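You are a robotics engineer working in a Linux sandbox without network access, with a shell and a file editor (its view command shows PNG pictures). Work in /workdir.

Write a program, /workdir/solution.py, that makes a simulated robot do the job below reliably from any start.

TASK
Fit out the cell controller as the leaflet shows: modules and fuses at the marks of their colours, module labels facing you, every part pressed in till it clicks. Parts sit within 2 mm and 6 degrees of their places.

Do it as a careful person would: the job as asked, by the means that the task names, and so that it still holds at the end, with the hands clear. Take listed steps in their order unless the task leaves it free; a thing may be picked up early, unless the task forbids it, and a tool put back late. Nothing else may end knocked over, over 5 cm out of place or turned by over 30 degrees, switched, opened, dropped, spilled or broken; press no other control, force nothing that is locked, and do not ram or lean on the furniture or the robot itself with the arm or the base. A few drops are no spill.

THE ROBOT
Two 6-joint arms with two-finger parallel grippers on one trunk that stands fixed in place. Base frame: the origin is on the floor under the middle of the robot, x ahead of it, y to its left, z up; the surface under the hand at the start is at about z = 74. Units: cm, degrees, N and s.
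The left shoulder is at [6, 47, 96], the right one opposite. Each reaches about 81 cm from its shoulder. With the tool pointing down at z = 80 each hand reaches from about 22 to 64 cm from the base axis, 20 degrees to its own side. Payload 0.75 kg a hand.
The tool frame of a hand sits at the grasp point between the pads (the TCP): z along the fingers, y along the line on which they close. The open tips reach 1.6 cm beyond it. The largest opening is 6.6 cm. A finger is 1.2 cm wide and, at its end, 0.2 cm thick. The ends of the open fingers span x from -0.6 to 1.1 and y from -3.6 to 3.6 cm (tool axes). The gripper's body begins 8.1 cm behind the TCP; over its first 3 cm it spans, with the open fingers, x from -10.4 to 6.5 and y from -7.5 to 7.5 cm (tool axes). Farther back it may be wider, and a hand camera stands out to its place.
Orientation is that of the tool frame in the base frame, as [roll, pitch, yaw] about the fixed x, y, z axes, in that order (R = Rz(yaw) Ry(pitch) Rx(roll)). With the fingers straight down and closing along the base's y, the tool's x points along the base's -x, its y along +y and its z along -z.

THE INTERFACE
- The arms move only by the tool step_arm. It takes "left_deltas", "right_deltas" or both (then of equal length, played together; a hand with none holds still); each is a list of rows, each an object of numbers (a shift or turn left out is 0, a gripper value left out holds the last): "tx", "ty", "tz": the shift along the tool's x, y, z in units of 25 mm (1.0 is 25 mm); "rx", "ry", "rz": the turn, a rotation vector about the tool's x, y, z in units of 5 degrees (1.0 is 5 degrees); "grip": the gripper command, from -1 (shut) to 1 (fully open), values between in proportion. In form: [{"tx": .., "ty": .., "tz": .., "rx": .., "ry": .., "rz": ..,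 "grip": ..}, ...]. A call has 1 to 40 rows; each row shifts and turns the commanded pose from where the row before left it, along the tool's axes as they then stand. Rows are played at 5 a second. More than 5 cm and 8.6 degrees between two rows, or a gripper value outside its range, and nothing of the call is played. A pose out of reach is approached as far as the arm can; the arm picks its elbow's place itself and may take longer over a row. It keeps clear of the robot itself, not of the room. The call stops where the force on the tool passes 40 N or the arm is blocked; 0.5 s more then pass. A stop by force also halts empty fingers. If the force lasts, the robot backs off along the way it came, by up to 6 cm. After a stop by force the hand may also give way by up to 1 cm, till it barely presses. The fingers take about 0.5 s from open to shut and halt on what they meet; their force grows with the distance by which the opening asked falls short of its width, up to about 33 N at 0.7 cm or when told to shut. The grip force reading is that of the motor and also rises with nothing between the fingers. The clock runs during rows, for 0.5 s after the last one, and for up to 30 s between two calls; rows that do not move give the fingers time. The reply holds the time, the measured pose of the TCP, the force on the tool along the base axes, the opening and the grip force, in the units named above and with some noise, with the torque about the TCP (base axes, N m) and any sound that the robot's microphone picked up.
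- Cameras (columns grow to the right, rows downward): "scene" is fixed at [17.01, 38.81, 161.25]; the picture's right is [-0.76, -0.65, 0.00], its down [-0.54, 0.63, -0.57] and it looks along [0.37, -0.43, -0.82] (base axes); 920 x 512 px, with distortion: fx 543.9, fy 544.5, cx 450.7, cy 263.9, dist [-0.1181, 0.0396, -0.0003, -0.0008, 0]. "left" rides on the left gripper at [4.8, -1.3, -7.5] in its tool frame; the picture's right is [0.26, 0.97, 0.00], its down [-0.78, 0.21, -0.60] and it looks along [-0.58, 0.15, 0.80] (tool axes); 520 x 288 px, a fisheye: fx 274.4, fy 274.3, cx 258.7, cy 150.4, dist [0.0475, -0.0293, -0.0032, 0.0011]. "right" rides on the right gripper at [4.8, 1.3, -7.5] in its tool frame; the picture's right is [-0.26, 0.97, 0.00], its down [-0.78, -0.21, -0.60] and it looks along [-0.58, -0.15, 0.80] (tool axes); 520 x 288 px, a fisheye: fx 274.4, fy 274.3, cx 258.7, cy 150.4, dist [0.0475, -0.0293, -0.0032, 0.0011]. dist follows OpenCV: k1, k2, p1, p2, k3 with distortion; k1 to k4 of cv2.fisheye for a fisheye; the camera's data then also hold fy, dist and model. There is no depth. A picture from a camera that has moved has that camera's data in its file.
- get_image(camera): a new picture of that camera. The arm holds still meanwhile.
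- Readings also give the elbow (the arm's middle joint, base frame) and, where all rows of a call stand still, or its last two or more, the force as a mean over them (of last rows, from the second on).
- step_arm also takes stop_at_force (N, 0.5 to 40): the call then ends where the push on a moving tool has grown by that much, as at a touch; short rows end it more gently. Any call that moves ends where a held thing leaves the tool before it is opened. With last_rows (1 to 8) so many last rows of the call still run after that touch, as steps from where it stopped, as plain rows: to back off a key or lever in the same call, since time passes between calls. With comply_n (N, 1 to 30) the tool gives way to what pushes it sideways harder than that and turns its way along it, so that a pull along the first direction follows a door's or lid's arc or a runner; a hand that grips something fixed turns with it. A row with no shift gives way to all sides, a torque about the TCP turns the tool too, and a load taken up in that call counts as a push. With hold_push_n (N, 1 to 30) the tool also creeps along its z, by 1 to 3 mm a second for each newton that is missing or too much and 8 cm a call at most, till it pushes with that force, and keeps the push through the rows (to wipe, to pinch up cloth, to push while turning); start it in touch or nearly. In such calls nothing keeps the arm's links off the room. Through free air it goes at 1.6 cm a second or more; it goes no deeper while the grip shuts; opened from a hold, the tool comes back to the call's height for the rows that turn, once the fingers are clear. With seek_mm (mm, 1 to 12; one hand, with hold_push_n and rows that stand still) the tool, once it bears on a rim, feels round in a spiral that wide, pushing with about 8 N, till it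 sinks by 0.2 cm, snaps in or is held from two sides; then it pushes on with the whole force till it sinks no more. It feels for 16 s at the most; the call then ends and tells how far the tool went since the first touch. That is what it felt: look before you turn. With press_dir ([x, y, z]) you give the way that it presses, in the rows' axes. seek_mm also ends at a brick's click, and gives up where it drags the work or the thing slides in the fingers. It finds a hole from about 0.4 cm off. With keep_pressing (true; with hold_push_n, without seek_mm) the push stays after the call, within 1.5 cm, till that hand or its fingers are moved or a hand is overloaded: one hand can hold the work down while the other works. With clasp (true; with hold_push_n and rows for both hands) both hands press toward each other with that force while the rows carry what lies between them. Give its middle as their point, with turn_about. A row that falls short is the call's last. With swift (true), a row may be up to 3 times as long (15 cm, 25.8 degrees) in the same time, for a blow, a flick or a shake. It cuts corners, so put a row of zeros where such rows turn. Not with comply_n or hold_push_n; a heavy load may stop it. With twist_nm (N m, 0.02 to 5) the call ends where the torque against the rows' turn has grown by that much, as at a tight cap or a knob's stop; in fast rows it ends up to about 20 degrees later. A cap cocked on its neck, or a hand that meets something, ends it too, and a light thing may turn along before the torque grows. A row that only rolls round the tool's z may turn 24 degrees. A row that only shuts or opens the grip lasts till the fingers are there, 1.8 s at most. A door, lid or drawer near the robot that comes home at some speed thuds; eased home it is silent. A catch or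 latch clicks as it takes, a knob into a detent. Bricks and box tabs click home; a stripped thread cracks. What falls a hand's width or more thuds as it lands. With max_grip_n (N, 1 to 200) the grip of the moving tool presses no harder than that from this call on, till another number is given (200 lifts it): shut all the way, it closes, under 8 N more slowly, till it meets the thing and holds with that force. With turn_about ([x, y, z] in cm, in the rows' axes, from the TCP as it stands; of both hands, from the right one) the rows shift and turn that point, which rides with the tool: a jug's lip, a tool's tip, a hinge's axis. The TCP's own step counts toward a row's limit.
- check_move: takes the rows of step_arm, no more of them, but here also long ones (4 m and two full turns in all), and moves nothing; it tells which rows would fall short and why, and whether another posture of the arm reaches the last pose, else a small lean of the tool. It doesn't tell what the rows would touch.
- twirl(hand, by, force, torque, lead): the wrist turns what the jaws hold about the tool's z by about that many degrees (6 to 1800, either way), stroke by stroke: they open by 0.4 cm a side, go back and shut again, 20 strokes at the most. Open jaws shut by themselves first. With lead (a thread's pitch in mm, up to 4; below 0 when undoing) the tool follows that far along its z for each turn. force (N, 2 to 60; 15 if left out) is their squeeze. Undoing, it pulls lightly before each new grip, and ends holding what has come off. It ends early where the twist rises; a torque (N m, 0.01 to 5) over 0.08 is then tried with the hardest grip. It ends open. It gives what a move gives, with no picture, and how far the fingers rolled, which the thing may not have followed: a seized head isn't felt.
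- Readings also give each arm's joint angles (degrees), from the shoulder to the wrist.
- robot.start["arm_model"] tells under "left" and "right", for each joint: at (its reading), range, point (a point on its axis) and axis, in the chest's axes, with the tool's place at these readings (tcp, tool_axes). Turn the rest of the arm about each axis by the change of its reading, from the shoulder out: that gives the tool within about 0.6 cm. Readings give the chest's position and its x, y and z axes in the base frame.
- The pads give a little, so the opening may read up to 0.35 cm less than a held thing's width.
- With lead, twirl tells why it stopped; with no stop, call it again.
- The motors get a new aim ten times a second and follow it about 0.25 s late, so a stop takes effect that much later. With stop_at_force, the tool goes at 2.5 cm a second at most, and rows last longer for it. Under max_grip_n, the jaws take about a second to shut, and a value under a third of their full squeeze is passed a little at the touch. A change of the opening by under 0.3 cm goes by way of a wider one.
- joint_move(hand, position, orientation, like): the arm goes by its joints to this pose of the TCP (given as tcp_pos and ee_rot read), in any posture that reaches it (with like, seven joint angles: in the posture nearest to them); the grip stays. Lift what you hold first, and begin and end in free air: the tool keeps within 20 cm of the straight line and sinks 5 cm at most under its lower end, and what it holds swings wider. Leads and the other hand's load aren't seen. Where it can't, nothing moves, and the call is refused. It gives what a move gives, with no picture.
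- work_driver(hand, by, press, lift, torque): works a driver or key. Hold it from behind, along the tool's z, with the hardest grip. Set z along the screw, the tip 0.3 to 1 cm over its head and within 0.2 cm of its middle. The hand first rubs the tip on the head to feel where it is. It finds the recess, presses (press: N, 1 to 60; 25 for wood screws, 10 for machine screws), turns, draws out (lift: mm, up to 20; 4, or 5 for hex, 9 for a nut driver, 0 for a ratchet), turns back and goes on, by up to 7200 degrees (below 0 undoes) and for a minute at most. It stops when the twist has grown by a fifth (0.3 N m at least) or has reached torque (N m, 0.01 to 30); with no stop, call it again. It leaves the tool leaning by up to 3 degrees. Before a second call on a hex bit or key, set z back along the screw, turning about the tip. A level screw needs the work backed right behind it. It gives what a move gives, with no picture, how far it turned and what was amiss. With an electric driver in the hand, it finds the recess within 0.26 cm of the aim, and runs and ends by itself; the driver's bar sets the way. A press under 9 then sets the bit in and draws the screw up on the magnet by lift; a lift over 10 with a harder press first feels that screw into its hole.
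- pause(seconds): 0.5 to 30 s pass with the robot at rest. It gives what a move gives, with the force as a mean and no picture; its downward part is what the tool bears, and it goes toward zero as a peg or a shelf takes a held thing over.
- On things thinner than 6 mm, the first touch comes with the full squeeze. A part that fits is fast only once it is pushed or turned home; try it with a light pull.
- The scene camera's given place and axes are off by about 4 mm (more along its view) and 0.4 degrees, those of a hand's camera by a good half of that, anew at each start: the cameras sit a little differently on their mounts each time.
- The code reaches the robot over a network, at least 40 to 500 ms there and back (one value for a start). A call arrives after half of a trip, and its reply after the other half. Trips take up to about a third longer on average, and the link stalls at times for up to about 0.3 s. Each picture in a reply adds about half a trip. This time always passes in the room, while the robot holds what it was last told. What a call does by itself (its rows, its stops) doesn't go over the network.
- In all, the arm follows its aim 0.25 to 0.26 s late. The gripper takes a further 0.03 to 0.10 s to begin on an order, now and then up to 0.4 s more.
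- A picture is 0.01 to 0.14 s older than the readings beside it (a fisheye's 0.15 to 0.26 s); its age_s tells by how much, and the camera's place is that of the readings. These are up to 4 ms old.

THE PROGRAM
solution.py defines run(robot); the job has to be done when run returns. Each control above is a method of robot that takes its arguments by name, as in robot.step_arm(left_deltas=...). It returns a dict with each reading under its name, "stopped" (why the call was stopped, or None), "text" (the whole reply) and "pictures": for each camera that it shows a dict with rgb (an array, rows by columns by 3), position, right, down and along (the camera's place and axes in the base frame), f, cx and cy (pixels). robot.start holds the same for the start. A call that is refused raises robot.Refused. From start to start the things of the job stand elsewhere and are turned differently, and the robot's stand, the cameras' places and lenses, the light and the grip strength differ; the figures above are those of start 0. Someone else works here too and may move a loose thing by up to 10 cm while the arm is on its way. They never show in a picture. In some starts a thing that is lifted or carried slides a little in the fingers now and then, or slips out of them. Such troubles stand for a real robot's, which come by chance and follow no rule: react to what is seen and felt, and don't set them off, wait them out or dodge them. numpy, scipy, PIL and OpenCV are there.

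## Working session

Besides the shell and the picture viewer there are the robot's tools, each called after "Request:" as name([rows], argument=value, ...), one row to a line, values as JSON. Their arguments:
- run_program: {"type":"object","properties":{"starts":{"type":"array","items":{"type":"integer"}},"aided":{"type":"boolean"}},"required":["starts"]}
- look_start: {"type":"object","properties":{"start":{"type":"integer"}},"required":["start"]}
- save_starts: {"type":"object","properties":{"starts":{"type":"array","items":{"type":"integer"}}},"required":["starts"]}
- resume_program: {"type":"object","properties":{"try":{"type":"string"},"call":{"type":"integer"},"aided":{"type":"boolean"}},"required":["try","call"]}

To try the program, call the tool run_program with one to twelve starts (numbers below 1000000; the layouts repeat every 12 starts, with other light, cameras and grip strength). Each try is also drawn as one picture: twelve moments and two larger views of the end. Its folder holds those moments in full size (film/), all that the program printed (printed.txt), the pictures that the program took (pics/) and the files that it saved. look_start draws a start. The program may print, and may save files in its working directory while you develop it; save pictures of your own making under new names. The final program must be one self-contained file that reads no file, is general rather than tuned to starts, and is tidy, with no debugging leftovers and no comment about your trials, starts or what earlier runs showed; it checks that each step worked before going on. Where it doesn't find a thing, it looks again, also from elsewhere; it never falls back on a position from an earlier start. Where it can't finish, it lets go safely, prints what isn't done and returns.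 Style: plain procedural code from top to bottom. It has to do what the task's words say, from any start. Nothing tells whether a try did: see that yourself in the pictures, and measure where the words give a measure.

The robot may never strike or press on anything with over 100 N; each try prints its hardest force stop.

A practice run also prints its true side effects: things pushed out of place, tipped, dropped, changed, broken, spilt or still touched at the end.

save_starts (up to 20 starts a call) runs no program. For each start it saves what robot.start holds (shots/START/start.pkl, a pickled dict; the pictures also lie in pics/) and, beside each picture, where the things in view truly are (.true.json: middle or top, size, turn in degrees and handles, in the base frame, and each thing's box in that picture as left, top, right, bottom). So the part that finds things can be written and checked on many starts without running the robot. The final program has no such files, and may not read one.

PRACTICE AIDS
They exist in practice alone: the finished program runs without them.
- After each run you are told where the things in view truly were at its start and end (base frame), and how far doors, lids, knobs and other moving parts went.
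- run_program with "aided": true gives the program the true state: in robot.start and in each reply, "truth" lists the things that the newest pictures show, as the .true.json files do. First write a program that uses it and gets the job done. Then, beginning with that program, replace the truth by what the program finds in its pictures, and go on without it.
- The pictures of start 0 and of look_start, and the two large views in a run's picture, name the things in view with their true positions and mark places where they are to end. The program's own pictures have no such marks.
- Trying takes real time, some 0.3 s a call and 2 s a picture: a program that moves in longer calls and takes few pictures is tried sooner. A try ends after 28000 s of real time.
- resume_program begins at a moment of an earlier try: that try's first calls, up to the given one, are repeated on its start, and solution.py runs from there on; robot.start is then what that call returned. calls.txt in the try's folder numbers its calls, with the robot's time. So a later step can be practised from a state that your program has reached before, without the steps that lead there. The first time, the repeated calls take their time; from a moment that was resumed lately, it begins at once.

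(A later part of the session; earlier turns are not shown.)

```bash
cd /workdir; ls; ls src dev runs; wc -l src/*.py; cat mk.sh
```

```text
__pycache__
dev
mk.sh
pics
runs
shots
solution.py
src
start0
v
dev:
ba.py
ba2.py
base0.py
col.py
dbg.py
e1.py
ed.py
ev.py
exp1.py
exp2.py
exp3.py
exp4.py
exp5.py
fake.py
fing.pkl
fing.py
geo.py
lib.py
mont.py
pl.py
t1.py
t10.py
t2.py
t3.py
t4.py
t5.py
t6.py
t7.py
t8.py
t9.py
vis0.py
z.py

runs:
002_start1
003_start0
004_start0
004_start5
004_start9
005_start3
006_start5
007_start5
008_start2
008_start7
009_start4
010_start4
011_start4
012_start4
013_start4
014_start4
015_start4
016_start4
017_start4
018_start4
019_start4
020_start4

src:
a_head.py
b_shapes.py
c_vision.py
d_kin.py
e_motion.py
f_find.py
g_plan.py
h_handle.py
i_insert.py
j_main.py
   71 src/a_head.py
  129 src/b_shapes.py
  217 src/c_vision.py
  177 src/d_kin.py
  305 src/e_motion.py
  205 src/f_find.py
  142 src/g_plan.py
  124 src/h_handle.py
  185 src/i_insert.py
  108 src/j_main.py
 1663 total
#!/bin/bash
cd /workdir; if [ -n "$1" ]; then cat src/*.py dev/dbg.py dev/$1.py > solution.py; else cat src/*.py > solution.py; fi
(cat src/*.py dev/dbg.py) > dev/lib.py; python3 -m py_compile solution.py
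```

```bash
cd /workdir; cat src/a_head.py src/b_shapes.py
```

```text
"""Fits out the cell controller: modules, transceivers, terminal plugs, relays and fuses.

Lengths are in cm and angles in radians unless a name or a comment says otherwise.
A pose is a 4 x 4 matrix. A part's frame lies in the middle of its foot, with z up
and x pointing away from the robot when the part sits in its place.
"""
import re

import cv2
import numpy as np
from scipy.spatial.transform import Rotation

DEG = np.pi / 180
X, Y, Z = np.eye(3)


# ---------------------------------------------------------------- poses

def pose(position=(0, 0, 0), rotation=np.eye(3)):
    out = np.zeros(np.shape(rotation)[:-2] + (4, 4))
    out[..., :3, :3], out[..., :3, 3], out[..., 3, 3] = rotation, position, 1
    return out


def inverse(T):
    return pose(-T[:3, :3].T @ T[:3, 3], T[:3, :3].T)


def apply(T, points):
    return points @ np.swapaxes(T[..., :3, :3], -1, -2) + (T[:3, 3] if T.ndim == 2 else T[:, None, :3, 3])


def turn(axis, angle):
    return Rotation.from_rotvec(np.multiply.outer(angle, axis)).as_matrix()


def rotvec(R):
    return Rotation.from_matrix(R).as_rotvec()


def shifted(T, step):
    return pose(T[:3, 3] + step, T[:3, :3])


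def nudged(T, twist, about):
    """T after a shift and a turn about a point, both given along the base axes."""
    R = turn(twist[3:], 1.0)
    return pose(about + twist[:3] - R @ about, R) @ T


def difference(A, B):
    """The shift and the turn, along the base axes, that lead from B to A."""
    return np.r_[A[:3, 3] - B[:3, 3], rotvec(A[:3, :3] @ B[:3, :3].T)]


def yaw_of(T):
    return np.arctan2(T[1, 0] - T[0, 1], T[0, 0] + T[1, 1])


def lean_of(T):
    return np.arccos(np.clip(T[2, 2], -1, 1))


def unit(v):
    return v / (np.linalg.norm(v, axis=-1, keepdims=True) + 1e-9)


def wrapped(angle):
    return (angle + np.pi) % (2 * np.pi) - np.pi


# ---------------------------------------------------------------- what the things look like

# Steel mirrors what is round it and has no colour of its own; its values are negative to mark that.
PAINT = dict(mat=(88, 125, 98), plate=(160, 165, 150), rail=(150, 160, 142), black=(55, 56, 52),
             pit=(28, 30, 26), gold=(165, 135, 50), white=(215, 215, 195), led=(80, 210, 90),
             orange=(210, 120, 40), steel=(-60, -60, -60), power=(130, 136, 128), network=(50, 92, 150),
             input=(205, 210, 190), drive=(58, 58, 54), safety=(200, 170, 35), plug=(66, 135, 70),
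             relay=(210, 120, 40), red=(165, 40, 35), blue=(50, 100, 170), fibre=(135, 85, 165),
             holder=(55, 56, 52))
MODULES = ('power', 'network', 'input', 'drive', 'safety')
SIZE = dict({name: (5.57, 2.98, 6.02) for name in MODULES}, plug=(3.74, 1.74, 2.48), relay=(2.71, 2.14, 4.03),
            red=(2.6, 1.43, 2.62), blue=(2.6, 1.43, 2.62), fibre=(1.18, 1.4, 5.0), holder=(3.95, 7.94, 2.42))
FOOT = 0.8
RIM, HOLDER_FLOOR = 2.15, 0.5
BAY_X, BAY_Y = 3.51, (9.2, 4.6, 0, -4.6, -9.2)
ROW_X, RELAY_Y, FUSE_Y = -4.3, (9.2, 4.6, 0), dict(red=-5.2, blue=-9.4)
SLOT_X, CAGE_X = 0.41, (1.71, -0.9)
FEET = dict({name: (4.4, 2.2) for name in MODULES}, plug=(3.2, 1.15), relay=(2.2, 1.6), red=(2.2, 1.1),
            blue=(2.2, 1.1), fibre=(0.85, 1.35))
DEPTHS = dict({name: FOOT for name in MODULES}, plug=0.75, relay=0.55, red=0.55, blue=0.55, fibre=3.0)


def block(x, y, length, width, low, high, paint, shade=1.0):
    return [(x - length / 2, y - width / 2, low, x + length / 2, y + width / 2, high,
             *np.multiply(PAINT[paint], shade))]


def pierced(x, y, length, width, low, high, paint, holes):
    """A block with holes (x, y, length, width) in a row along x."""
    boxes, start, colour = [], x - length / 2, PAINT[paint]
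    for hx, hy, hl, hw in holes:
        boxes += [(start, y - width / 2, low, hx - hl / 2, y + width / 2, high, *colour),
                  (hx - hl / 2, y - width / 2, low, hx + hl / 2, hy - hw / 2, high, *colour),
                  (hx - hl / 2, hy + hw / 2, low, hx + hl / 2, y + width / 2, high, *colour)]
        start = hx + hl / 2
    return boxes + [(start, y - width / 2, low, x + length / 2, y + width / 2, high, *colour)]


def lining(x, y, length, width, low, high, paint, shade=1.0):
    """The floor and the four walls of a hole."""
    skin = 0.008
    boxes = block(x, y, length, width, low, low + skin, paint, shade)
    for side in (-0.5, 0.5):
        boxes += block(x + side * length, y, skin, width, low, high - skin, paint, shade)
        boxes += block(x, y + side * width, length, skin, low, high - skin, paint, shade)
    return boxes


def plate_boxes():
    boxes = block(0.1, 0, 16.94, 27.95, 0, 0.34, 'plate') + block(3.5, 0, 6.7, 23.5, 0.34, 1.13, 'pit', 1.3)
    for name, y in zip(MODULES, BAY_Y):
        hole, low, high = (BAY_X, y, 4.51, 2.31), y - 2.3 - 0.3 * (y < -9), y + 2.3 + 0.3 * (y > 9)
        boxes += pierced(3.5, (low + high) / 2, 6.79, high - low, 1.13, 2.13, 'rail', [hole])
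        boxes += pierced(3.42, y, 6.36, 4.08, 2.13, 2.15, name, [hole]) + lining(*hole, 1.15, 2.15, 'pit', 1.4)
        boxes += block(BAY_X, y, 3.44, 1.25, 1.15, 1.17, 'gold')
    for y, width in [(y, 2.77) for y in RELAY_Y] + [(y, 2.27) for y in FUSE_Y.values()]:
        hole = (ROW_X, y, 2.3, width - 1.06)
        boxes += pierced(ROW_X, y, 3.77, width, 0.34, 2.12, 'black', [hole]) + lining(*hole, 1.34, 2.12, 'pit')
        boxes += block(ROW_X, y, 1.43, hole[3] / 2, 1.34, 1.36, 'gold')
    for name, y in FUSE_Y.items():
        boxes += block(-7.15, y, 1.28, 2.79, 0.34, 0.36, name)
    return boxes


def part_boxes(kind):
    length, width, height = SIZE[kind]
    if kind in MODULES:
        cages = kind == 'network'
        holes = [(x, 0, 0.95, 1.44) for x in sorted(CAGE_X)] if cages else [(SLOT_X, 0, 3.31, 1.27)]
        floor = height - DEPTHS['fibre' if cages else 'plug']
        boxes = block(0, 0, 4.4, 2.2, 0, FOOT, 'pit') + block(0, 0, length, width, FOOT, floor, kind)
        boxes += pierced(0, 0, length, width, floor, height, kind, holes)
        for hole in holes:
            boxes += lining(*hole, floor, height, kind, 0.3 if cages else 0.5)
        boxes += block(-2.33, 0, 0.6, 2.4, height, height + 0.02, 'black', 1.1)
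        for y in (-0.8, 0, 0.8):
            boxes += block(-2.33, y, 0.44, 0.44, height, height + 0.06, 'led')
        return boxes + block(-length / 2, 0, 0.02, 2.61, 1.38, 5.45, 'white', 1.2)
    if kind == 'plug':
        boxes = block(0, 0, 3.2, 1.15, 0, FOOT, kind, 0.5) + block(0, 0, length, width, FOOT, height, kind)
        for i in range(6):
            boxes += block((i - 2.5) * 0.59, 0, 0.36, 0.36, height, height + 0.06, 'orange')
        return boxes
    if kind == 'relay':
        return (block(0, 0, 2.2, 1.6, 0, FOOT, 'pit') + block(0, 0, length, width, FOOT, 1.18, 'pit')
                + block(0, 0, length, width, 1.18, height, kind)
                + block(0, 0, 1.22, 0.83, height, height + 0.025, 'white'))
    if kind == 'fibre':
        return (block(0, 0, 0.85, 1.35, 0, 3.0, 'steel') + block(0, 0, length, width, 3.0, 4.5, 'steel', 2.0)
                + block(0, 0, length, width, 4.5, height, kind)
                + [box for y in (-0.33, 0.33) for box in block(0, y, 0.49, 0.5, height, height + 0.005, 'steel')])
    if kind == 'holder':
        return block(0, 0, length, width, 0, height, kind)
    return block(0, 0, 2.2, 1.1, 0, FOOT, 'gold', 0.7) + block(0, 0, length, width, FOOT, height, kind)


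def make_shape(boxes, solids=None):
    """Painted boxes, points every millimetre along their edges, and the solids to keep clear of."""
    boxes = np.array(boxes, float)
    low, high = boxes[:, :3], boxes[:, 3:6]
    points, along, rank = [], [], []
    for box in boxes:
        ends = box[:6].reshape(2, 3)
        thin = ends[1] - ends[0] < 0.03
        if thin[:2].any() and box[6:].sum() < 400:
            continue
        for a, i, j in np.ndindex(3, 2, 2):
            b, c = (a + 1) % 3, (a + 2) % 3
            if thin[a] or (thin[b] and not i) or (thin[c] and not j):
                continue
            span = ends[1, a] - ends[0, a] - 0.1
            count = max(1, int(span / 0.1))
            edge = np.zeros((count, 3))
            edge[:, a] = ends[0, a] + 0.05 + span * (np.arange(count) + 0.5) / count
            edge[:, b], edge[:, c] = ends[i, b], ends[j, c]
            points.append(edge)
            along += [a] * count
            rank += list(np.arange(count) - count // 2)
    bounds = np.r_[low.min(0), high.max(0)]
    return dict(low=low, high=high, colour=boxes[:, 6:], points=np.vstack(points), along=np.array(along),
                rank=np.array(rank), bounds=bounds, solids=np.array(solids or [bounds])[:, :6])


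SHAPES = {kind: make_shape(part_boxes(kind)) for kind in SIZE}
SHAPES['plate'] = make_shape(plate_boxes(), block(0.1, 0, 17, 28, 0, 0.4, 'plate')
                             + block(3.5, 0, 6.8, 23.6, 0, 2.15, 'rail')
                             + block(ROW_X, 0, 3.8, 21.2, 0, 2.15, 'black'))
```

```bash
cd /workdir; cat src/e_motion.py
```

```text
# ---------------------------------------------------------------- moving

def listen(cell, reply):
    """Notes the snaps of parts that click in and the pops of parts that come unlatched."""
    for line in reply['text'].splitlines():
        if line.startswith('heard'):
            sounds = re.findall('snap|pop', line)
            cell['sounds'] += sounds
            cell['unlatched'] = max(0, cell['unlatched'] + sounds.count('pop') - sounds.count('snap'))
    return reply


def play(cell, arm, commands):
    """Sends joint commands as rows. Raises an error when the arm is stopped or loses its load."""
    commands = np.clip(commands, arm['low'] + 0.4 * DEG, arm['high'] - 0.4 * DEG)
    poses = forward(arm, np.array([arm['command'], *commands]))
    rows = []
    for before, after in zip(poses, poses[1:]):
        step = inverse(before) @ after
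        values = np.r_[step[:3, 3] / 2.5, rotvec(step[:3, :3]) / (5 * DEG), arm['grip']]
        rows.append(dict(zip(('tx', 'ty', 'tz', 'rx', 'ry', 'rz', 'grip'), values.tolist())))
    for first in range(0, len(rows), 40):
        reply = cell['robot'].step_arm(**{arm['side'] + '_deltas': rows[first:first + 40]})
        arm['command'] = arm['read'] = np.array(commands[:first + 40][-1])
        take_reading(arm, reply)
        listen(cell, reply)
        if reply['stopped'] or 'commanded pose is now' in reply['text']:
            arm['command'] = arm['read'].copy()
            raise RuntimeError('the %s arm was stopped: %s' % (arm['side'], reply['stopped']))


def glide(cell, arm, path, pace=3.5, learn=True):
    """Follows joint waypoints, at `pace` cm a row at the most, starting and ending gently.

    Each joint is aimed beyond its place by the lead that it needs against gravity and friction.
    These leads are learnt from moves that end in free air.
    """
    path = np.vstack([joints_of(arm), reachable(arm, np.array(path))])
    commands = [arm['command']]
    for before, after in zip(path, path[1:]):
        arm['heading'] = np.where(abs(after - before) > 0.05 * DEG, np.sign(after - before), arm['heading'])
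        lead = arm['play'] * arm['heading'] - arm['sag'] - arm['offset']
        commands += list(np.linspace(before, after, 2 + int(abs(after - before).max() / (3 * DEG))) + lead)
    poses = forward(arm, np.array(commands))
    shift = np.linalg.norm(np.diff(poses[:, :3, 3], axis=0), axis=1)
    swing = np.linalg.norm(rotvec(poses[1:, :3, :3] @ np.swapaxes(poses[:-1, :3, :3], 1, 2)), axis=1)
    joint = abs(np.diff(commands, axis=0)).max(1)
    way = np.r_[0, np.cumsum(np.max([shift / pace, np.maximum(swing, 0.8 * joint) / min(8 * DEG, 4 * DEG * pace)], 0))]
    count = int(way[-1]) + (4 if pace > 1 else 2)
    speed = np.minimum(np.minimum(np.arange(1, count + 1), np.arange(count, 0, -1)) / (3 if pace > 1 else 1), 1)
    stations = np.cumsum(speed) / speed.sum() * way[-1]
    commands = np.array([np.interp(stations, way, column) for column in np.transpose(commands)]).T
    play(cell, arm, commands)
    if learn:
        arm['sag'] = arm['sag'] + LEARNING * np.clip(joints_of(arm) - path[-1], -1.5 * DEG, 1.5 * DEG)


def reachable(arm, q):
    """Joint vectors drawn back inside the joints' ranges and from a straight elbow."""
    short = np.maximum(arm['offset'][2] + arm['bend'] + 10 * DEG - q[..., 2], 0)
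    q = q + np.multiply.outer(short, [0, -0.5, 1, 0, 0, 0])
    return np.clip(q, arm['low'] + arm['offset'] + 2 * DEG, arm['high'] + arm['offset'] - 0.5 * DEG)


def straight(arm, start, goal, spacing=1.0):
    """Joint waypoints that take the tool in a straight line from the joints `start` to a pose."""
    here = forward(arm, start)
    twist = difference(goal, here)
    count = 1 + int(max(np.linalg.norm(twist[:3]) / spacing, np.linalg.norm(twist[3:]) / (4 * DEG)))
    poses = np.array([nudged(here, twist * (i + 1) / count, here[:3, 3]) for i in range(count)])
    return solve_joints(arm, poses, start)


def travel(cell, arm, goal):
    """Goes to the joints `goal` over everything that is known: up, across and down."""
    start, goal, load = joints_of(arm), reachable(arm, goal), arm['held']
    ends = [forward(arm, q) for q in (start, goal)]
    opening = max(arm['opening'], 3.3 * (arm['grip'] + 1))
    for height in cell['table'] + np.arange(2, 40, 1.5):
        up, down = (reachable(arm, straight(arm, q, shifted(T, max(0, height - T[2, 3]) * Z), 2.0))
                    for q, T in zip((start, goal), ends))
        across = np.linspace(up[-1], down[-1], 3 + int(abs(up[-1] - down[-1]).max() / (4 * DEG)))
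        if clearance(cell, arm, across[1:-1], opening, load=load) > 2.0:
            return glide(cell, arm, np.vstack([up, across, down[::-1], goal]))
    raise RuntimeError('no free way for the %s arm' % arm['side'])


def settle(cell, arm, goal, sideways, upright, tries=3):
    """Goes straight to a tool pose, and again until the tool is within these distances of it."""
    for _ in range(tries):
        miss = difference(goal, tool_of(arm))
        if np.hypot(*miss[:2]) < sideways and abs(miss[2]) < upright:
            return
        glide(cell, arm, straight(arm, joints_of(arm), goal), 1.0)


def set_opening(cell, arm, opening, rows=3):
    arm['grip'] = float(np.clip(opening / 3.3 - 1, -1, 1))
    play(cell, arm, [arm['command']] * rows)


def anchor(cell, arm):
    """Gives the arm an aim that is known exactly: the place where it stands, a little higher."""
    q = arm['read'] - SAG - 2 * PLAY * [0, 1, 0, 0, 0, 0]
    T = forward(arm, q)
    angles = Rotation.from_matrix(T[:3, :3]).as_euler('xyz', degrees=True)
    reply = cell['robot'].joint_move(hand=arm['side'], position=T[:3, 3].tolist(), orientation=angles.tolist(),
                                     like=np.insert(q * arm['signs'] / DEG, 2, 0).tolist())
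    arm['command'] = q
    take_reading(arm, reply)


def park(cell, arm):
    """Draws the arm back to its own side, keeping the roll of the hand."""
    goal = np.array([-arm['sign'] * 5, -10, 105, 0, 70, 0]) * DEG
    goal[5] = np.clip(joints_of(arm)[5], -150 * DEG, 150 * DEG)
    if cell['out'] is arm:
        travel(cell, arm, goal)
        cell['out'] = None


def bring_out(cell, arm):
    """Only one arm at a time is over the work."""
    if cell['out'] is not None and cell['out'] is not arm:
        park(cell, cell['out'])
    cell['out'] = arm


# ---------------------------------------------------------------- looking

def look(cell, arm=None):
    """A view from an arm's camera, or from the scene camera."""
    name = arm['side'] if arm else 'scene'
    picture = listen(cell, cell['robot'].get_image(camera=name))['pictures'][name]
    if arm is None:
        return make_view(picture, camera_pose(picture), cell['table'])
    told = camera_pose(picture) @ inverse(arm['mount'])
    arm['bias'] += 0.2 * np.clip(told[:3, 3] - forward(arm, arm['read'])[:3, 3], -0.03, 0.03)
    arm['read'] = solve_joints(arm, told, arm['read'])
    tool = tool_of(arm)
    return make_view(picture, tool @ mount_of(arm), cell['table'], tool, arm['opening'])


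def viewpoint(arm, target, distance, rotation):
    """The tool pose that shows a point just above the fingertips in the picture."""
    camera = pose(rotation=rotation) @ arm['mount']
    return pose(target - distance * camera[:3, :3] @ unit(np.array([0, -0.15, 1])) - camera[:3, 3], rotation)


def can_stand_at(cell, arm, q, gap=2.0):
    return joint_room(arm, q) > 6 * DEG and clearance(cell, arm, q, 6.6, load=arm['held']) > gap


def look_at(cell, arm, target, distance, grip=1.0):
    """Brings the camera over a point and looks. Gives None where the arm cannot get there."""
    for pitch in (35, 45, 25, 55):
        for heading in (0, 20, -20, 40, -40, 60):
            q = joints_for(arm, viewpoint(arm, target, distance, leaning(pitch * DEG, -arm['sign'] * heading * DEG)))
            if can_stand_at(cell, arm, q) and q[5] * arm['sign'] < 0:
                bring_out(cell, arm)
                arm['grip'] = grip
                travel(cell, arm, q)
                return look(cell, arm)
    return None


def from_above(view, image, height, scale):
    """An image of a view, laid out on a level plane: rows along x, columns along y."""
    xs, ys = (np.arange(low, high, 1 / scale) for low, high in BENCH)
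    points = np.stack(np.broadcast_arrays(xs[:, None], ys, view['table'] + height), -1)
    return read_pixels(image, project(view, points)), points


# ---------------------------------------------------------------- the backplane and the calibration

BENCH, BENCH_HEIGHT = ((20, 84), (-62, 44)), 74.0


def find_plate(view):
    """The backplane's rough pose, from a match of its top view."""
    scale, half = 2, 34
    picture, points = from_above(view, view['image'], 1.5, scale)
    shape, best = SHAPES['plate'], (0.0, None)
    cells = (grid_points(*[np.arange(-half, half + 1)] * 2) / scale) @ np.eye(2, 3)
    for yaw in np.arange(-40, 41, 4) * DEG:
        local = cells @ turn(Z, yaw)
        inside = ((local[:, None, :2] >= shape['low'][:, :2]) & (local[:, None, :2] < shape['high'][:, :2])).all(2)
        top = (inside * shape['high'][:, 2]).argmax(1)
        pattern = np.where(inside.any(1)[:, None], shape['colour'][top], PAINT['mat']).astype('f4')
        score = cv2.matchTemplate(picture, pattern.reshape(2 * half + 1, -1, 3), cv2.TM_CCOEFF_NORMED)
        row, column = np.unravel_index(score.argmax(), score.shape)
        if score.max() > best[0]:
            best = score.max(), pose(points[row + half, column + half] - 1.5 * Z, turn(Z, yaw))
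    plate = dict(kind='plate', pose=best[1])
    about = plate['pose'][:3, 3]
    move = search_edges(view, [plate], [], Z, about, np.arange(-4, 5, 2) * DEG, (X, Y), 1.5)[1]
    fit = fit_edges(view, [plate], [], about, [2, 2, 2, 3 * DEG, 3 * DEG, 5 * DEG], (6, 4, 3, 2), move)
    found = fit['move'] @ plate['pose']
    if fit['share'] > 0.5 and fit['count'] > 100:
        return pose([*found[:2, 3], view['table']], turn(Z, yaw_of(found)))
    return None


def sight_plate(cell, arm, view):
    """Measures the camera's pose against the backplane and adds it to the calibration."""
    plate, camera = cell['plate'], view['camera']
    others = [t for t in cell['things'] if t is not plate]
    known = sum(s['arm'] is arm for s in cell['sightings'])
    about = plate['pose'][:3, 3]
    reach = np.linalg.norm(about - camera[:3, 3]) * (0.18 if known < 2 else 0.07)
    rolls = np.arange(-6, 7, 3) * DEG if known < 2 else [0.0]
    move = search_edges(view, [plate], others, camera[:3, 2], about, rolls, camera[:3, :2].T, reach, 25)[1]
    fit = fit_edges(view, [plate], others, about, [3, 3, 3] + [6 * DEG] * 3, (10, 7, 5, 3, 2, 2), move)
    if fit['share'] < 0.55 or fit['count'] < 250:
        return False
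    lever = np.eye(6)
    lever[:3, 3:] = np.cross(np.eye(3), camera[:3, 3] - about).T
    covariance = 2 * lever @ fit['covariance'] @ lever.T + np.diag(np.square([0.03] * 3 + [0.07 * DEG] * 3))
    cell['sightings'].append(dict(arm=arm, read=arm['read'].copy(), weight=np.linalg.inv(covariance),
                                  camera=inverse(fit['move'] @ plate['pose']) @ camera))
    adjust_calibration(cell)
    return True


def adjust_calibration(cell):
    """The joint offsets, camera mounts and backplane pose that explain all sightings best."""
    arms, plate = cell['arms'], cell['plate']
    spread = np.r_[np.array([1, 1, 1, 3, 3, 3]) * DEG, [0.25] * 3, [0.25 * DEG] * 3]
    prior = 1 / np.r_[spread, spread, 3, 3, 1, 3 * DEG] ** 2
    for _ in range(4):
        state = np.r_[[v for arm in arms for v in (*arm['offset'], *arm['mount_error'])], 0, 0, 0, 0]
        normal, pull = np.diag(prior), -prior * state
        for sighting in cell['sightings']:
            arm = sighting['arm']
            q = sighting['read'] + arm['offset']
            expected, seen = forward(arm, q) @ mount_of(arm), plate['pose'] @ sighting['camera']
            J, first = np.zeros((6, 28)), 0 if arm is arms[0] else 12
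            J[:, first:first + 6] = jacobian(arm, q, expected[:3, 3])
            J[:, first + 6:first + 12] = np.kron(np.eye(2), expected[:3, :3])
            J[:3, 24:27], J[:, 27] = -np.eye(3), -np.r_[np.cross(Z, seen[:3, 3] - plate['pose'][:3, 3]), Z]
            error = difference(seen, expected)
            sighting['misfit'] = error @ sighting['weight'] @ error
            weighted = J.T @ sighting['weight'] / (1 + sighting['misfit'] / 40 * sighting.get('settled', 0))
            normal, pull = normal + weighted @ J, pull + weighted @ error
            sighting['settled'] = 1
        step = np.linalg.solve(normal, pull)
        for arm, part in zip(arms, step[:24].reshape(2, 2, 6)):
            arm['offset'], arm['mount_error'] = arm['offset'] + part[0], arm['mount_error'] + part[1]
        plate['pose'] = nudged(plate['pose'], np.r_[step[24:27], 0, 0, step[27]], plate['pose'][:3, 3])
    cell['table'] = plate['pose'][2, 3]


def calibrate(cell, arm):
    """Looks at the backplane from many sides, to learn how the arm's readings are off."""
    bring_out(cell, arm)
    for pitch, heading, on_top, distance, aside in (
            (0, 20, False, 34, 0), (10, 50, False, 28, 3), (-5, -10, False, 30, -4), (35, 0, True, 30, 0),
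            (20, -20, True, 26, -5), (50, 15, True, 27, 0), (45, -25, True, 24, -3), (60, 0, True, 24, 2),
            (45, 0, True, 21, 4), (30, 0, True, 21, -3)):
        rotation = leaning(pitch * DEG, arm['sign'] * heading * DEG, on_top)
        for nearer in (0, 3, 6, 9):
            target = apply(cell['plate']['pose'], np.array([-nearer, arm['sign'] * (aside - nearer), 1.0]))
            q = joints_for(arm, viewpoint(arm, target, distance, rotation))
            if can_stand_at(cell, arm, q) and forward(arm, q)[2, 3] > cell['table'] + 11:
                travel(cell, arm, q)
                sight_plate(cell, arm, look(cell, arm))
                break
    if sum(s['arm'] is arm and s['misfit'] < 60 for s in cell['sightings']) < 4:
        raise RuntimeError('the %s arm could not be calibrated' % arm['side'])


def fence_leaflet(cell):
    """The leaflet leans back from a line somewhere behind the backplane and the parts in front of it."""
    plate = cell['plate']['pose']
    places = [apply(inverse(plate), thing['pose'][:3, 3]) for thing in cell['things']]
    foot = max([11.5] + [x + 3 for x, y, _ in places if -29 < y < 21])
    cell['zones']['leaflet'] = zone(plate @ pose(foot * X, turn(Y, 20 * DEG)), [0, -29, -20, 30, 16, 32])


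def make_cell(robot):
    """All that is known of the work: the arms, the things seen so far, and zones to keep out of."""
    zones = dict(stand=zone(np.eye(4), [-30, -35, 0, 19.5, 35, BENCH_HEIGHT + 10]),
                 unseen=zone(np.eye(4), [25, -90, 0, 90, 90, BENCH_HEIGHT + 7]))
    return dict(robot=robot, table=BENCH_HEIGHT, things=[], zones=zones, sightings=[], out=None,
                sounds=[], unlatched=0, jobs=job_list(), arms=[make_arm(robot, side) for side in ('left', 'right')])


def open_cell(cell):
    """Parks both arms and finds the backplane."""
    for arm in cell['arms']:
        anchor(cell, arm)
        cell['out'] = arm
        park(cell, arm)
    found = find_plate(look(cell))
    for arm in cell['arms']:
        for x, y in ((50, 0), (45, -15 * arm['sign'])):
            view = look_at(cell, arm, np.array([x, y, cell['table']]), 36) if found is None else None
            found = find_plate(view) if view else found
    if found is None:
        raise RuntimeError('the backplane was not found')
    cell['plate'] = dict(kind='plate', pose=found)
    cell['things'].append(cell['plate'])
    fence_leaflet(cell)
```

```bash
cd /workdir; cat src/h_handle.py src/i_insert.py
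```

```text
# ---------------------------------------------------------------- picking up and setting down

SAFE_HEIGHT = 8.0       # over the bench, where the fingertips pass above every loose part


def review_neighbours(cell, view, part):
    """Measures the loose things round a part anew, so that all of them share the errors of one view."""
    for thing in loose_parts(cell):
        if thing is not part and np.linalg.norm(middle_of(thing) - middle_of(part)) < 10:
            others = [other for other in cell['things'] if other is not thing]
            again = refit(view, thing, others, reaches=(8, 5, 3, 2))
            if again['quality'] > 0.7 and again['count'] > 40:
                thing['pose'] = again['pose']


def spot_part(cell, arm, part):
    """Looks at a loose part from close by. Tells whether it still stands about where it was known to."""
    view = look(cell, arm)
    others = [thing for thing in cell['things'] if thing is not part]
    move = search_edges(view, [part], others, Z, middle_of(part), np.arange(-8, 9, 4) * DEG, (X, Y), 1.0, 17)[1]
    again = refit(view, moved([part], move)[0], others)
    if again['quality'] > 0.65:
        part['pose'] = again['pose']
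        review_neighbours(cell, view, part)
        return True
    forget(cell, part)
    note_parts(cell, view, [part['kind']], near=middle_of(part))
    return False


def squared(in_hand, kind):
    """A part's pose in the hand once the pads lie flat on two of its faces."""
    middle = SIZE[kind][2] / 2 * Z
    normal = in_hand[:3, abs(in_hand[1, :3]).argmax()]
    centre = apply(in_hand, middle)
    return nudged(in_hand, np.r_[-centre[1] * Y, np.cross(normal * np.sign(normal[1]), Y)], centre)


def lift(cell, arm, height, pace=1.5):
    return glide(cell, arm, straight(arm, joints_of(arm), shifted(tool_of(arm), height * Z), 0.7), pace)


def pick(cell, part, plan):
    """Takes a loose part as planned. Tells whether the hand holds it."""
    arm, grasp, width = plan['arm'], plan['grasp'], plan['width']
    tool = part['pose'] @ grasp
    tip = apply(tool, TIP)[2]
    over = apply(part['pose'], box_points(part['kind']))[:, 2].max() + 1.3 - tip
    bring_out(cell, arm)
    arm['grip'] = min(width + 3.0, 6.6) / 3.3 - 1
    hover = shifted(tool, max(over + 0.7, cell['table'] + SAFE_HEIGHT - tip) * Z)
    travel(cell, arm, joints_for(arm, hover))
    if not spot_part(cell, arm, part):
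        return False
    tool = part['pose'] @ grasp
    gap = widest_gap(cell, arm, tool, width, [part])
    if not gap or joint_room(arm, joints_for(arm, tool)) < 2 * DEG:
        return False
    arm['grip'] = min(width + 2 * gap, 6.6) / 3.3 - 1
    settle(cell, arm, shifted(tool, over * Z), 0.1 + 0.15 * gap, 0.4)
    glide(cell, arm, straight(arm, joints_of(arm), tool), 0.8, learn=False)
    if tool_of(arm)[2, 3] < tool[2, 3] + 0.6:
        settle(cell, arm, tool, 0.3, 0.2, 2)
        before = tool_of(arm)
        set_opening(cell, arm, 0, 4)
        if width - 0.5 < arm['opening'] < width + 0.2:
            part['in_hand'] = squared(inverse(before) @ part['pose'], part['kind'])
            forget(cell, part)
            arm['held'], part['width'] = part, width
            lift(cell, arm, 3.0, 0.8)
            return True
        set_opening(cell, arm, width + 2 * gap)
    lift(cell, arm, over + 1)
    return False


def measure_hold(cell, arm, view):
    """Measures how the held part lies in the fingers, where it may have slid. Gives the fit."""
    part, tool = arm['held'], tool_of(arm)
    part['pose'], tip, axes = tool @ part['in_hand'], apply(tool, TIP), tool[:3, :3]
    closing = axes[:, 1]
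    ways = closing, unit(np.cross(closing, tip - view['camera'][:3, 3]))
    spread = np.array([0.25, 0.15, 0.25, 1.0 * DEG, 2.0 * DEG, 1.0 * DEG])

    def fit_near(move, looseness):
        angles = np.array([0, -3, 3]) * DEG
        move = search_edges(view, moved([part], move), [], closing, tip, angles, ways, 0.4, 17)[1] @ move
        return fit_edges(view, [part], cell['things'], tip, spread * looseness, (4, 3, 2, 2), move, axes)

    fits = [fit_edges(view, [part], cell['things'], tip, spread, (8, 5, 3, 2, 2), axes=axes), fit_near(np.eye(4), 1)]
    fit = max(fits, key=lambda each: each['share'])
    if fit['share'] < 0.75:
        move = search_edges(view, [part], [], closing, tip, np.arange(-32, 33, 4) * DEG, axes.T[::2], 1.2, 21)[1]
        slid = fit_near(move, [3, 1, 3, 1, 6, 1])
        if slid['share'] > max(0.7, fit['share'] + 0.15) and slid['count'] > fit['count']:
            fit = slid
    if fit['share'] > 0.5:
        part['pose'] = fit['move'] @ part['pose']
        part['in_hand'] = inverse(tool) @ part['pose']
    return fit


def carry_over(cell, arm, goal):
    """Carries the held part to a pose in free air."""
    travel(cell, arm, joints_for(arm, goal @ inverse(arm['held']['in_hand'])))


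def measure_seat(cell, arm, view, job):
    """Where a seat lies as this view shows it."""
    fixed = [thing for thing in cell['things'] if 'merit' not in thing]
    others = loose_parts(cell) + [arm['held']] * bool(arm['held'])
    seat = cell['plate']['pose'] @ job['seat']
    move = search_edges(view, fixed, others, Z, seat[:3, 3], [0.0], (X, Y), 1.0, 17)[1]
    fit = fit_edges(view, fixed, others, seat[:3, 3], [0.5, 0.5, 0.3] + [0.5 * DEG] * 3, (8, 5, 3, 2, 2), move)
    move = fit['move'] if fit['share'] > 0.4 else np.eye(4)
    hosts = [thing for thing in fixed if thing['kind'] == job['host']]
    if hosts:
        others += moved([thing for thing in fixed if thing is not hosts[0]], move)
        spread = [0.07, 0.07, 0.04] + [0.5 * DEG] * 3
        fit = fit_edges(view, moved(hosts, move), others, apply(move, seat[:3, 3]), spread, (4, 3, 2))
        move = fit['move'] @ move if fit['share'] > 0.5 else move
    return move @ seat


# ---------------------------------------------------------------- inserting

def entry_pose(arm, kind, seat, tilt, beyond, depth):
    """A part's pose on its way into a socket, with the corner of its foot that is nearest the shoulder going first.

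    `tilt` is the share of the full tilt, `beyond` how far that corner is aimed past the socket's two walls,
    and `depth` how far below the rim.
    """
    way, foot = np.array([-1, -arm['sign'], 0]), np.array([*FEET[kind], 0])
    lean = np.clip(0.26 / foot[:2], 4 * DEG, 9 * DEG)
    rotation = turn(np.array([-way[1] * lean[1], way[0] * lean[0], 0]), tilt)
    return seat @ pose(way * (foot / 2 + 0.05 + beyond) + (DEPTHS[kind] - depth) * Z, rotation) @ pose(-way * foot / 2)


def move_part(cell, arm, goal, pace, learn=False):
    """Takes the held part straight to a pose."""
    glide(cell, arm, straight(arm, joints_of(arm), goal @ inverse(arm['held']['in_hand'])), pace, learn=learn)


def held_pose(arm):
    return tool_of(arm) @ arm['held']['in_hand']


def sunk(arm, seat):
    """How far the lowest corner of the held part's foot is below the rim."""
    kind = arm['held']['kind']
    corners = grid_points([-0.5, 0.5], [-0.5, 0.5], [0]) * [*FEET[kind], 0]
    return DEPTHS[kind] - apply(inverse(seat) @ held_pose(arm), corners)[:, 2].min()


def enter(cell, arm, seat, inside):
    """Sets a corner of the foot into the socket, draws it against the walls and rights the part."""
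    kind = arm['held']['kind']
    near = entry_pose(arm, kind, seat, 1, -inside, -0.5)
    for _ in range(3):
        move_part(cell, arm, near, 0.8, learn=True)
        if np.hypot(*difference(held_pose(arm), near)[:2]) < 0.17:
            break
    move_part(cell, arm, entry_pose(arm, kind, seat, 1, -inside, 0.45), 0.3)
    touch = sunk(arm, seat)
    for tilt, beyond, depth in ((0.8, 0.15, 0.5), (0.65, 0.35, 0.6), (0.5, 0.55, 0.7)):
        move_part(cell, arm, entry_pose(arm, kind, seat, tilt, beyond, depth), 0.2)
        if sunk(arm, seat) > max(touch + 0.25, 0.3):
            break
    move_part(cell, arm, entry_pose(arm, kind, seat, 0, beyond / 2, 0.75), 0.25)
    move_part(cell, arm, entry_pose(arm, kind, seat, 0, -0.05, 0.9), 0.25)
    if kind == 'fibre' and sunk(arm, seat) > 0.4:
        move_part(cell, arm, entry_pose(arm, kind, seat, 0, -0.05, 2.0), 0.3)


def press(cell, arm):
    """Presses the fingertips straight down, and once more and harder if nothing clicks."""
    rest = arm['command'].copy()
    lever = jacobian(arm, joints_of(arm), apply(tool_of(arm), TIP))[2] / 100
    for force in (13, 22):
        play(cell, arm, rest - np.outer([0.25, 0.5, 0.75, 1, 1, 1, 0.6, 0.3, 0], force * lever / STIFFNESS))
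        if cell['sounds'][-1:] == ['snap']:
            return


def let_go(cell, arm, gap, thing):
    """Opens the fingers where the held part stands, notes it as `thing` and takes the hand up."""
    part = arm['held']
    glide(cell, arm, [joints_of(arm)], 0.5, learn=False)
    top = apply(held_pose(arm), box_points(part['kind']))[:, 2].max()
    arm['held'] = None
    cell['things'].append(thing)
    set_opening(cell, arm, part['width'] + 2 * gap)
    lift(cell, arm, top + 2.5 - apply(tool_of(arm), TIP)[2], 0.8)


def grip_suits(cell, arm, job):
    """Whether the part, as it lies in the fingers now, can be brought into its seat."""
    part = arm['held']
    seat = shifted(cell['plate']['pose'] @ job['seat'], (DEPTHS[job['kind']] - 0.6) * Z)
    q = joints_for(arm, seat @ inverse(part['in_hand']))
    return joint_room(arm, q) > 2 * DEG and clearance(cell, arm, q, part['width']) > -0.05


def insert(cell, arm, job, gap):
    """Puts the held part into its seat, presses it home and lets go. Tells whether it is in.

    A transceiver is let go half way down its cage, since the arm cannot follow it to the end.
    """
    kind, unlatched = job['kind'], cell['unlatched']
    seat = cell['plate']['pose'] @ job['seat']
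    carry_over(cell, arm, entry_pose(arm, kind, seat, 1, -0.25, -1.8))
    for inside in (0.25, 0.3, 0.4, 0.15):
        move_part(cell, arm, entry_pose(arm, kind, seat, 1, -inside, -1.1), 0.8, learn=True)
        view = look(cell, arm)
        measure_hold(cell, arm, view)
        seat = measure_seat(cell, arm, view, job)
        if not grip_suits(cell, arm, job):
            return False
        cell['sounds'] = []
        enter(cell, arm, seat, inside)
        if kind == 'fibre':
            home = sunk(arm, seat) > 0.8
        else:
            press(cell, arm)
            home = sunk(arm, seat) > DEPTHS[kind] - (0.45 if 'snap' in cell['sounds'] else 0.2)
            home |= 'snap' in cell['sounds'] and not job['host']
        if home and np.hypot(*difference(held_pose(arm), seat)[:2]) < 0.65:
            job['part'] = dict(kind=kind, pose=cell['plate']['pose'] @ job['seat'])
            cell['unlatched'] = unlatched + (kind == 'fibre' or cell['sounds'][-1:] != ['snap'])
            let_go(cell, arm, gap, job['part'])
            return True
        lift(cell, arm, max(0, sunk(arm, seat)) + 1.8, 0.5)
    return False


def set_down(cell, arm, goal, gap):
    """Stands the held part on the bench."""
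    carry_over(cell, arm, shifted(goal, 1.8 * Z))
    measure_hold(cell, arm, look(cell, arm))
    move_part(cell, arm, shifted(goal, 0.7 * Z), 0.8, learn=True)
    move_part(cell, arm, shifted(goal, -0.45 * Z), 0.3)
    let_go(cell, arm, gap, dict(arm['held'], pose=pose([*held_pose(arm)[:2, 3], goal[2, 3]], goal[:3, :3])))


def put_aside(cell, arm):
    """Sets the held part down on the free place that the arm reaches best."""
    part = arm['held']
    stages, costs = staging_poses(cell, part, True)
    tools = stages @ inverse(part['in_hand'])
    costs = costs + posture_costs(cell, arm, tools) + 5 * (stages[:, 2, 2] < 0.9)
    for i in np.argsort(costs)[:min(40, np.isfinite(costs).sum())]:
        gap = widest_gap(cell, arm, tools[i], part['width'], [part])
        if gap:
            return set_down(cell, arm, stages[i], gap)
    low = pose(stages[0][:3, 3], held_pose(arm)[:3, :3])
    hanging = np.vstack([apply(low, box_points(part['kind'])), apply(low @ inverse(part['in_hand']), FINGER_POINTS)])
    set_down(cell, arm, shifted(low, (cell['table'] + 0.3 - hanging[:, 2].min()) * Z), 0.7)


# ---------------------------------------------------------------- pressing from above

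NOSE = np.array([0.1, 0, 1.55])     # where the shut fingers touch, in the tool frame


def press_home(cell, job):
    """Presses on a part in its seat with the shut fingers."""
    kind = job['kind']
    top = np.array([-1.85 * (kind in MODULES), 0, SIZE[kind][2]])
    rotations = [leaning(pitch * DEG, heading * DEG) for pitch in range(15, 61, 5) for heading in range(-60, 61, 15)]
    grasps = np.array([pose(top - R @ NOSE, R) for R in rotations])
    tools = cell['plate']['pose'] @ job['seat'] @ grasps
    costs = np.array([posture_costs(cell, arm, tools) for arm in cell['arms']])
    costs += [[0.5 * (arm is not cell['out'])] for arm in cell['arms']]
    for i in np.argsort(costs, axis=None)[:np.isfinite(costs).sum()]:
        arm, grasp, tool = cell['arms'][i // len(tools)], grasps[i % len(tools)], tools[i % len(tools)]
        if clearance(cell, arm, joints_for(arm, shifted(tool, 0.7 * Z)), 0.1) > 0.4:
            bring_out(cell, arm)
            arm['grip'] = -0.97
            travel(cell, arm, joints_for(arm, shifted(tool, 2.8 * Z)))
            tool = measure_seat(cell, arm, look(cell, arm), job) @ grasp
            settle(cell, arm, shifted(tool, 1.2 * Z), 0.12, 0.4)
            cell['sounds'] = []
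            glide(cell, arm, straight(arm, joints_of(arm), shifted(tool, -0.1 * Z)), 0.3, learn=False)
            press(cell, arm)
            return lift(cell, arm, 2.5, 0.8)


def secure(cell, latest):
    """Presses the latest part and its neighbours from above for as long as some part is unlatched.

    A module that carries a part is pressed by way of that part. Two clicks at once sound as one,
    so a round of presses without a new pop ends the matter too.
    """
    done = [job for job in cell['jobs'] if job['part']]
    away = {job['name']: np.linalg.norm((job['seat'] - latest['seat'])[:2, 3]) for job in done}
    tops = [job for job in done if away[job['name']] < 10 and not any(j['host'] == job['kind'] for j in done)]
    for _ in range(3):
        popped = False
        for job in sorted(tops, key=lambda job: away[job['name']]):
            if cell['unlatched']:
                before = cell['unlatched']
                press_home(cell, job)
                popped |= cell['unlatched'] > before or cell['sounds'][-1:] == ['pop']
        if not popped:
            break
    cell['unlatched'] = 0
    return not popped
```

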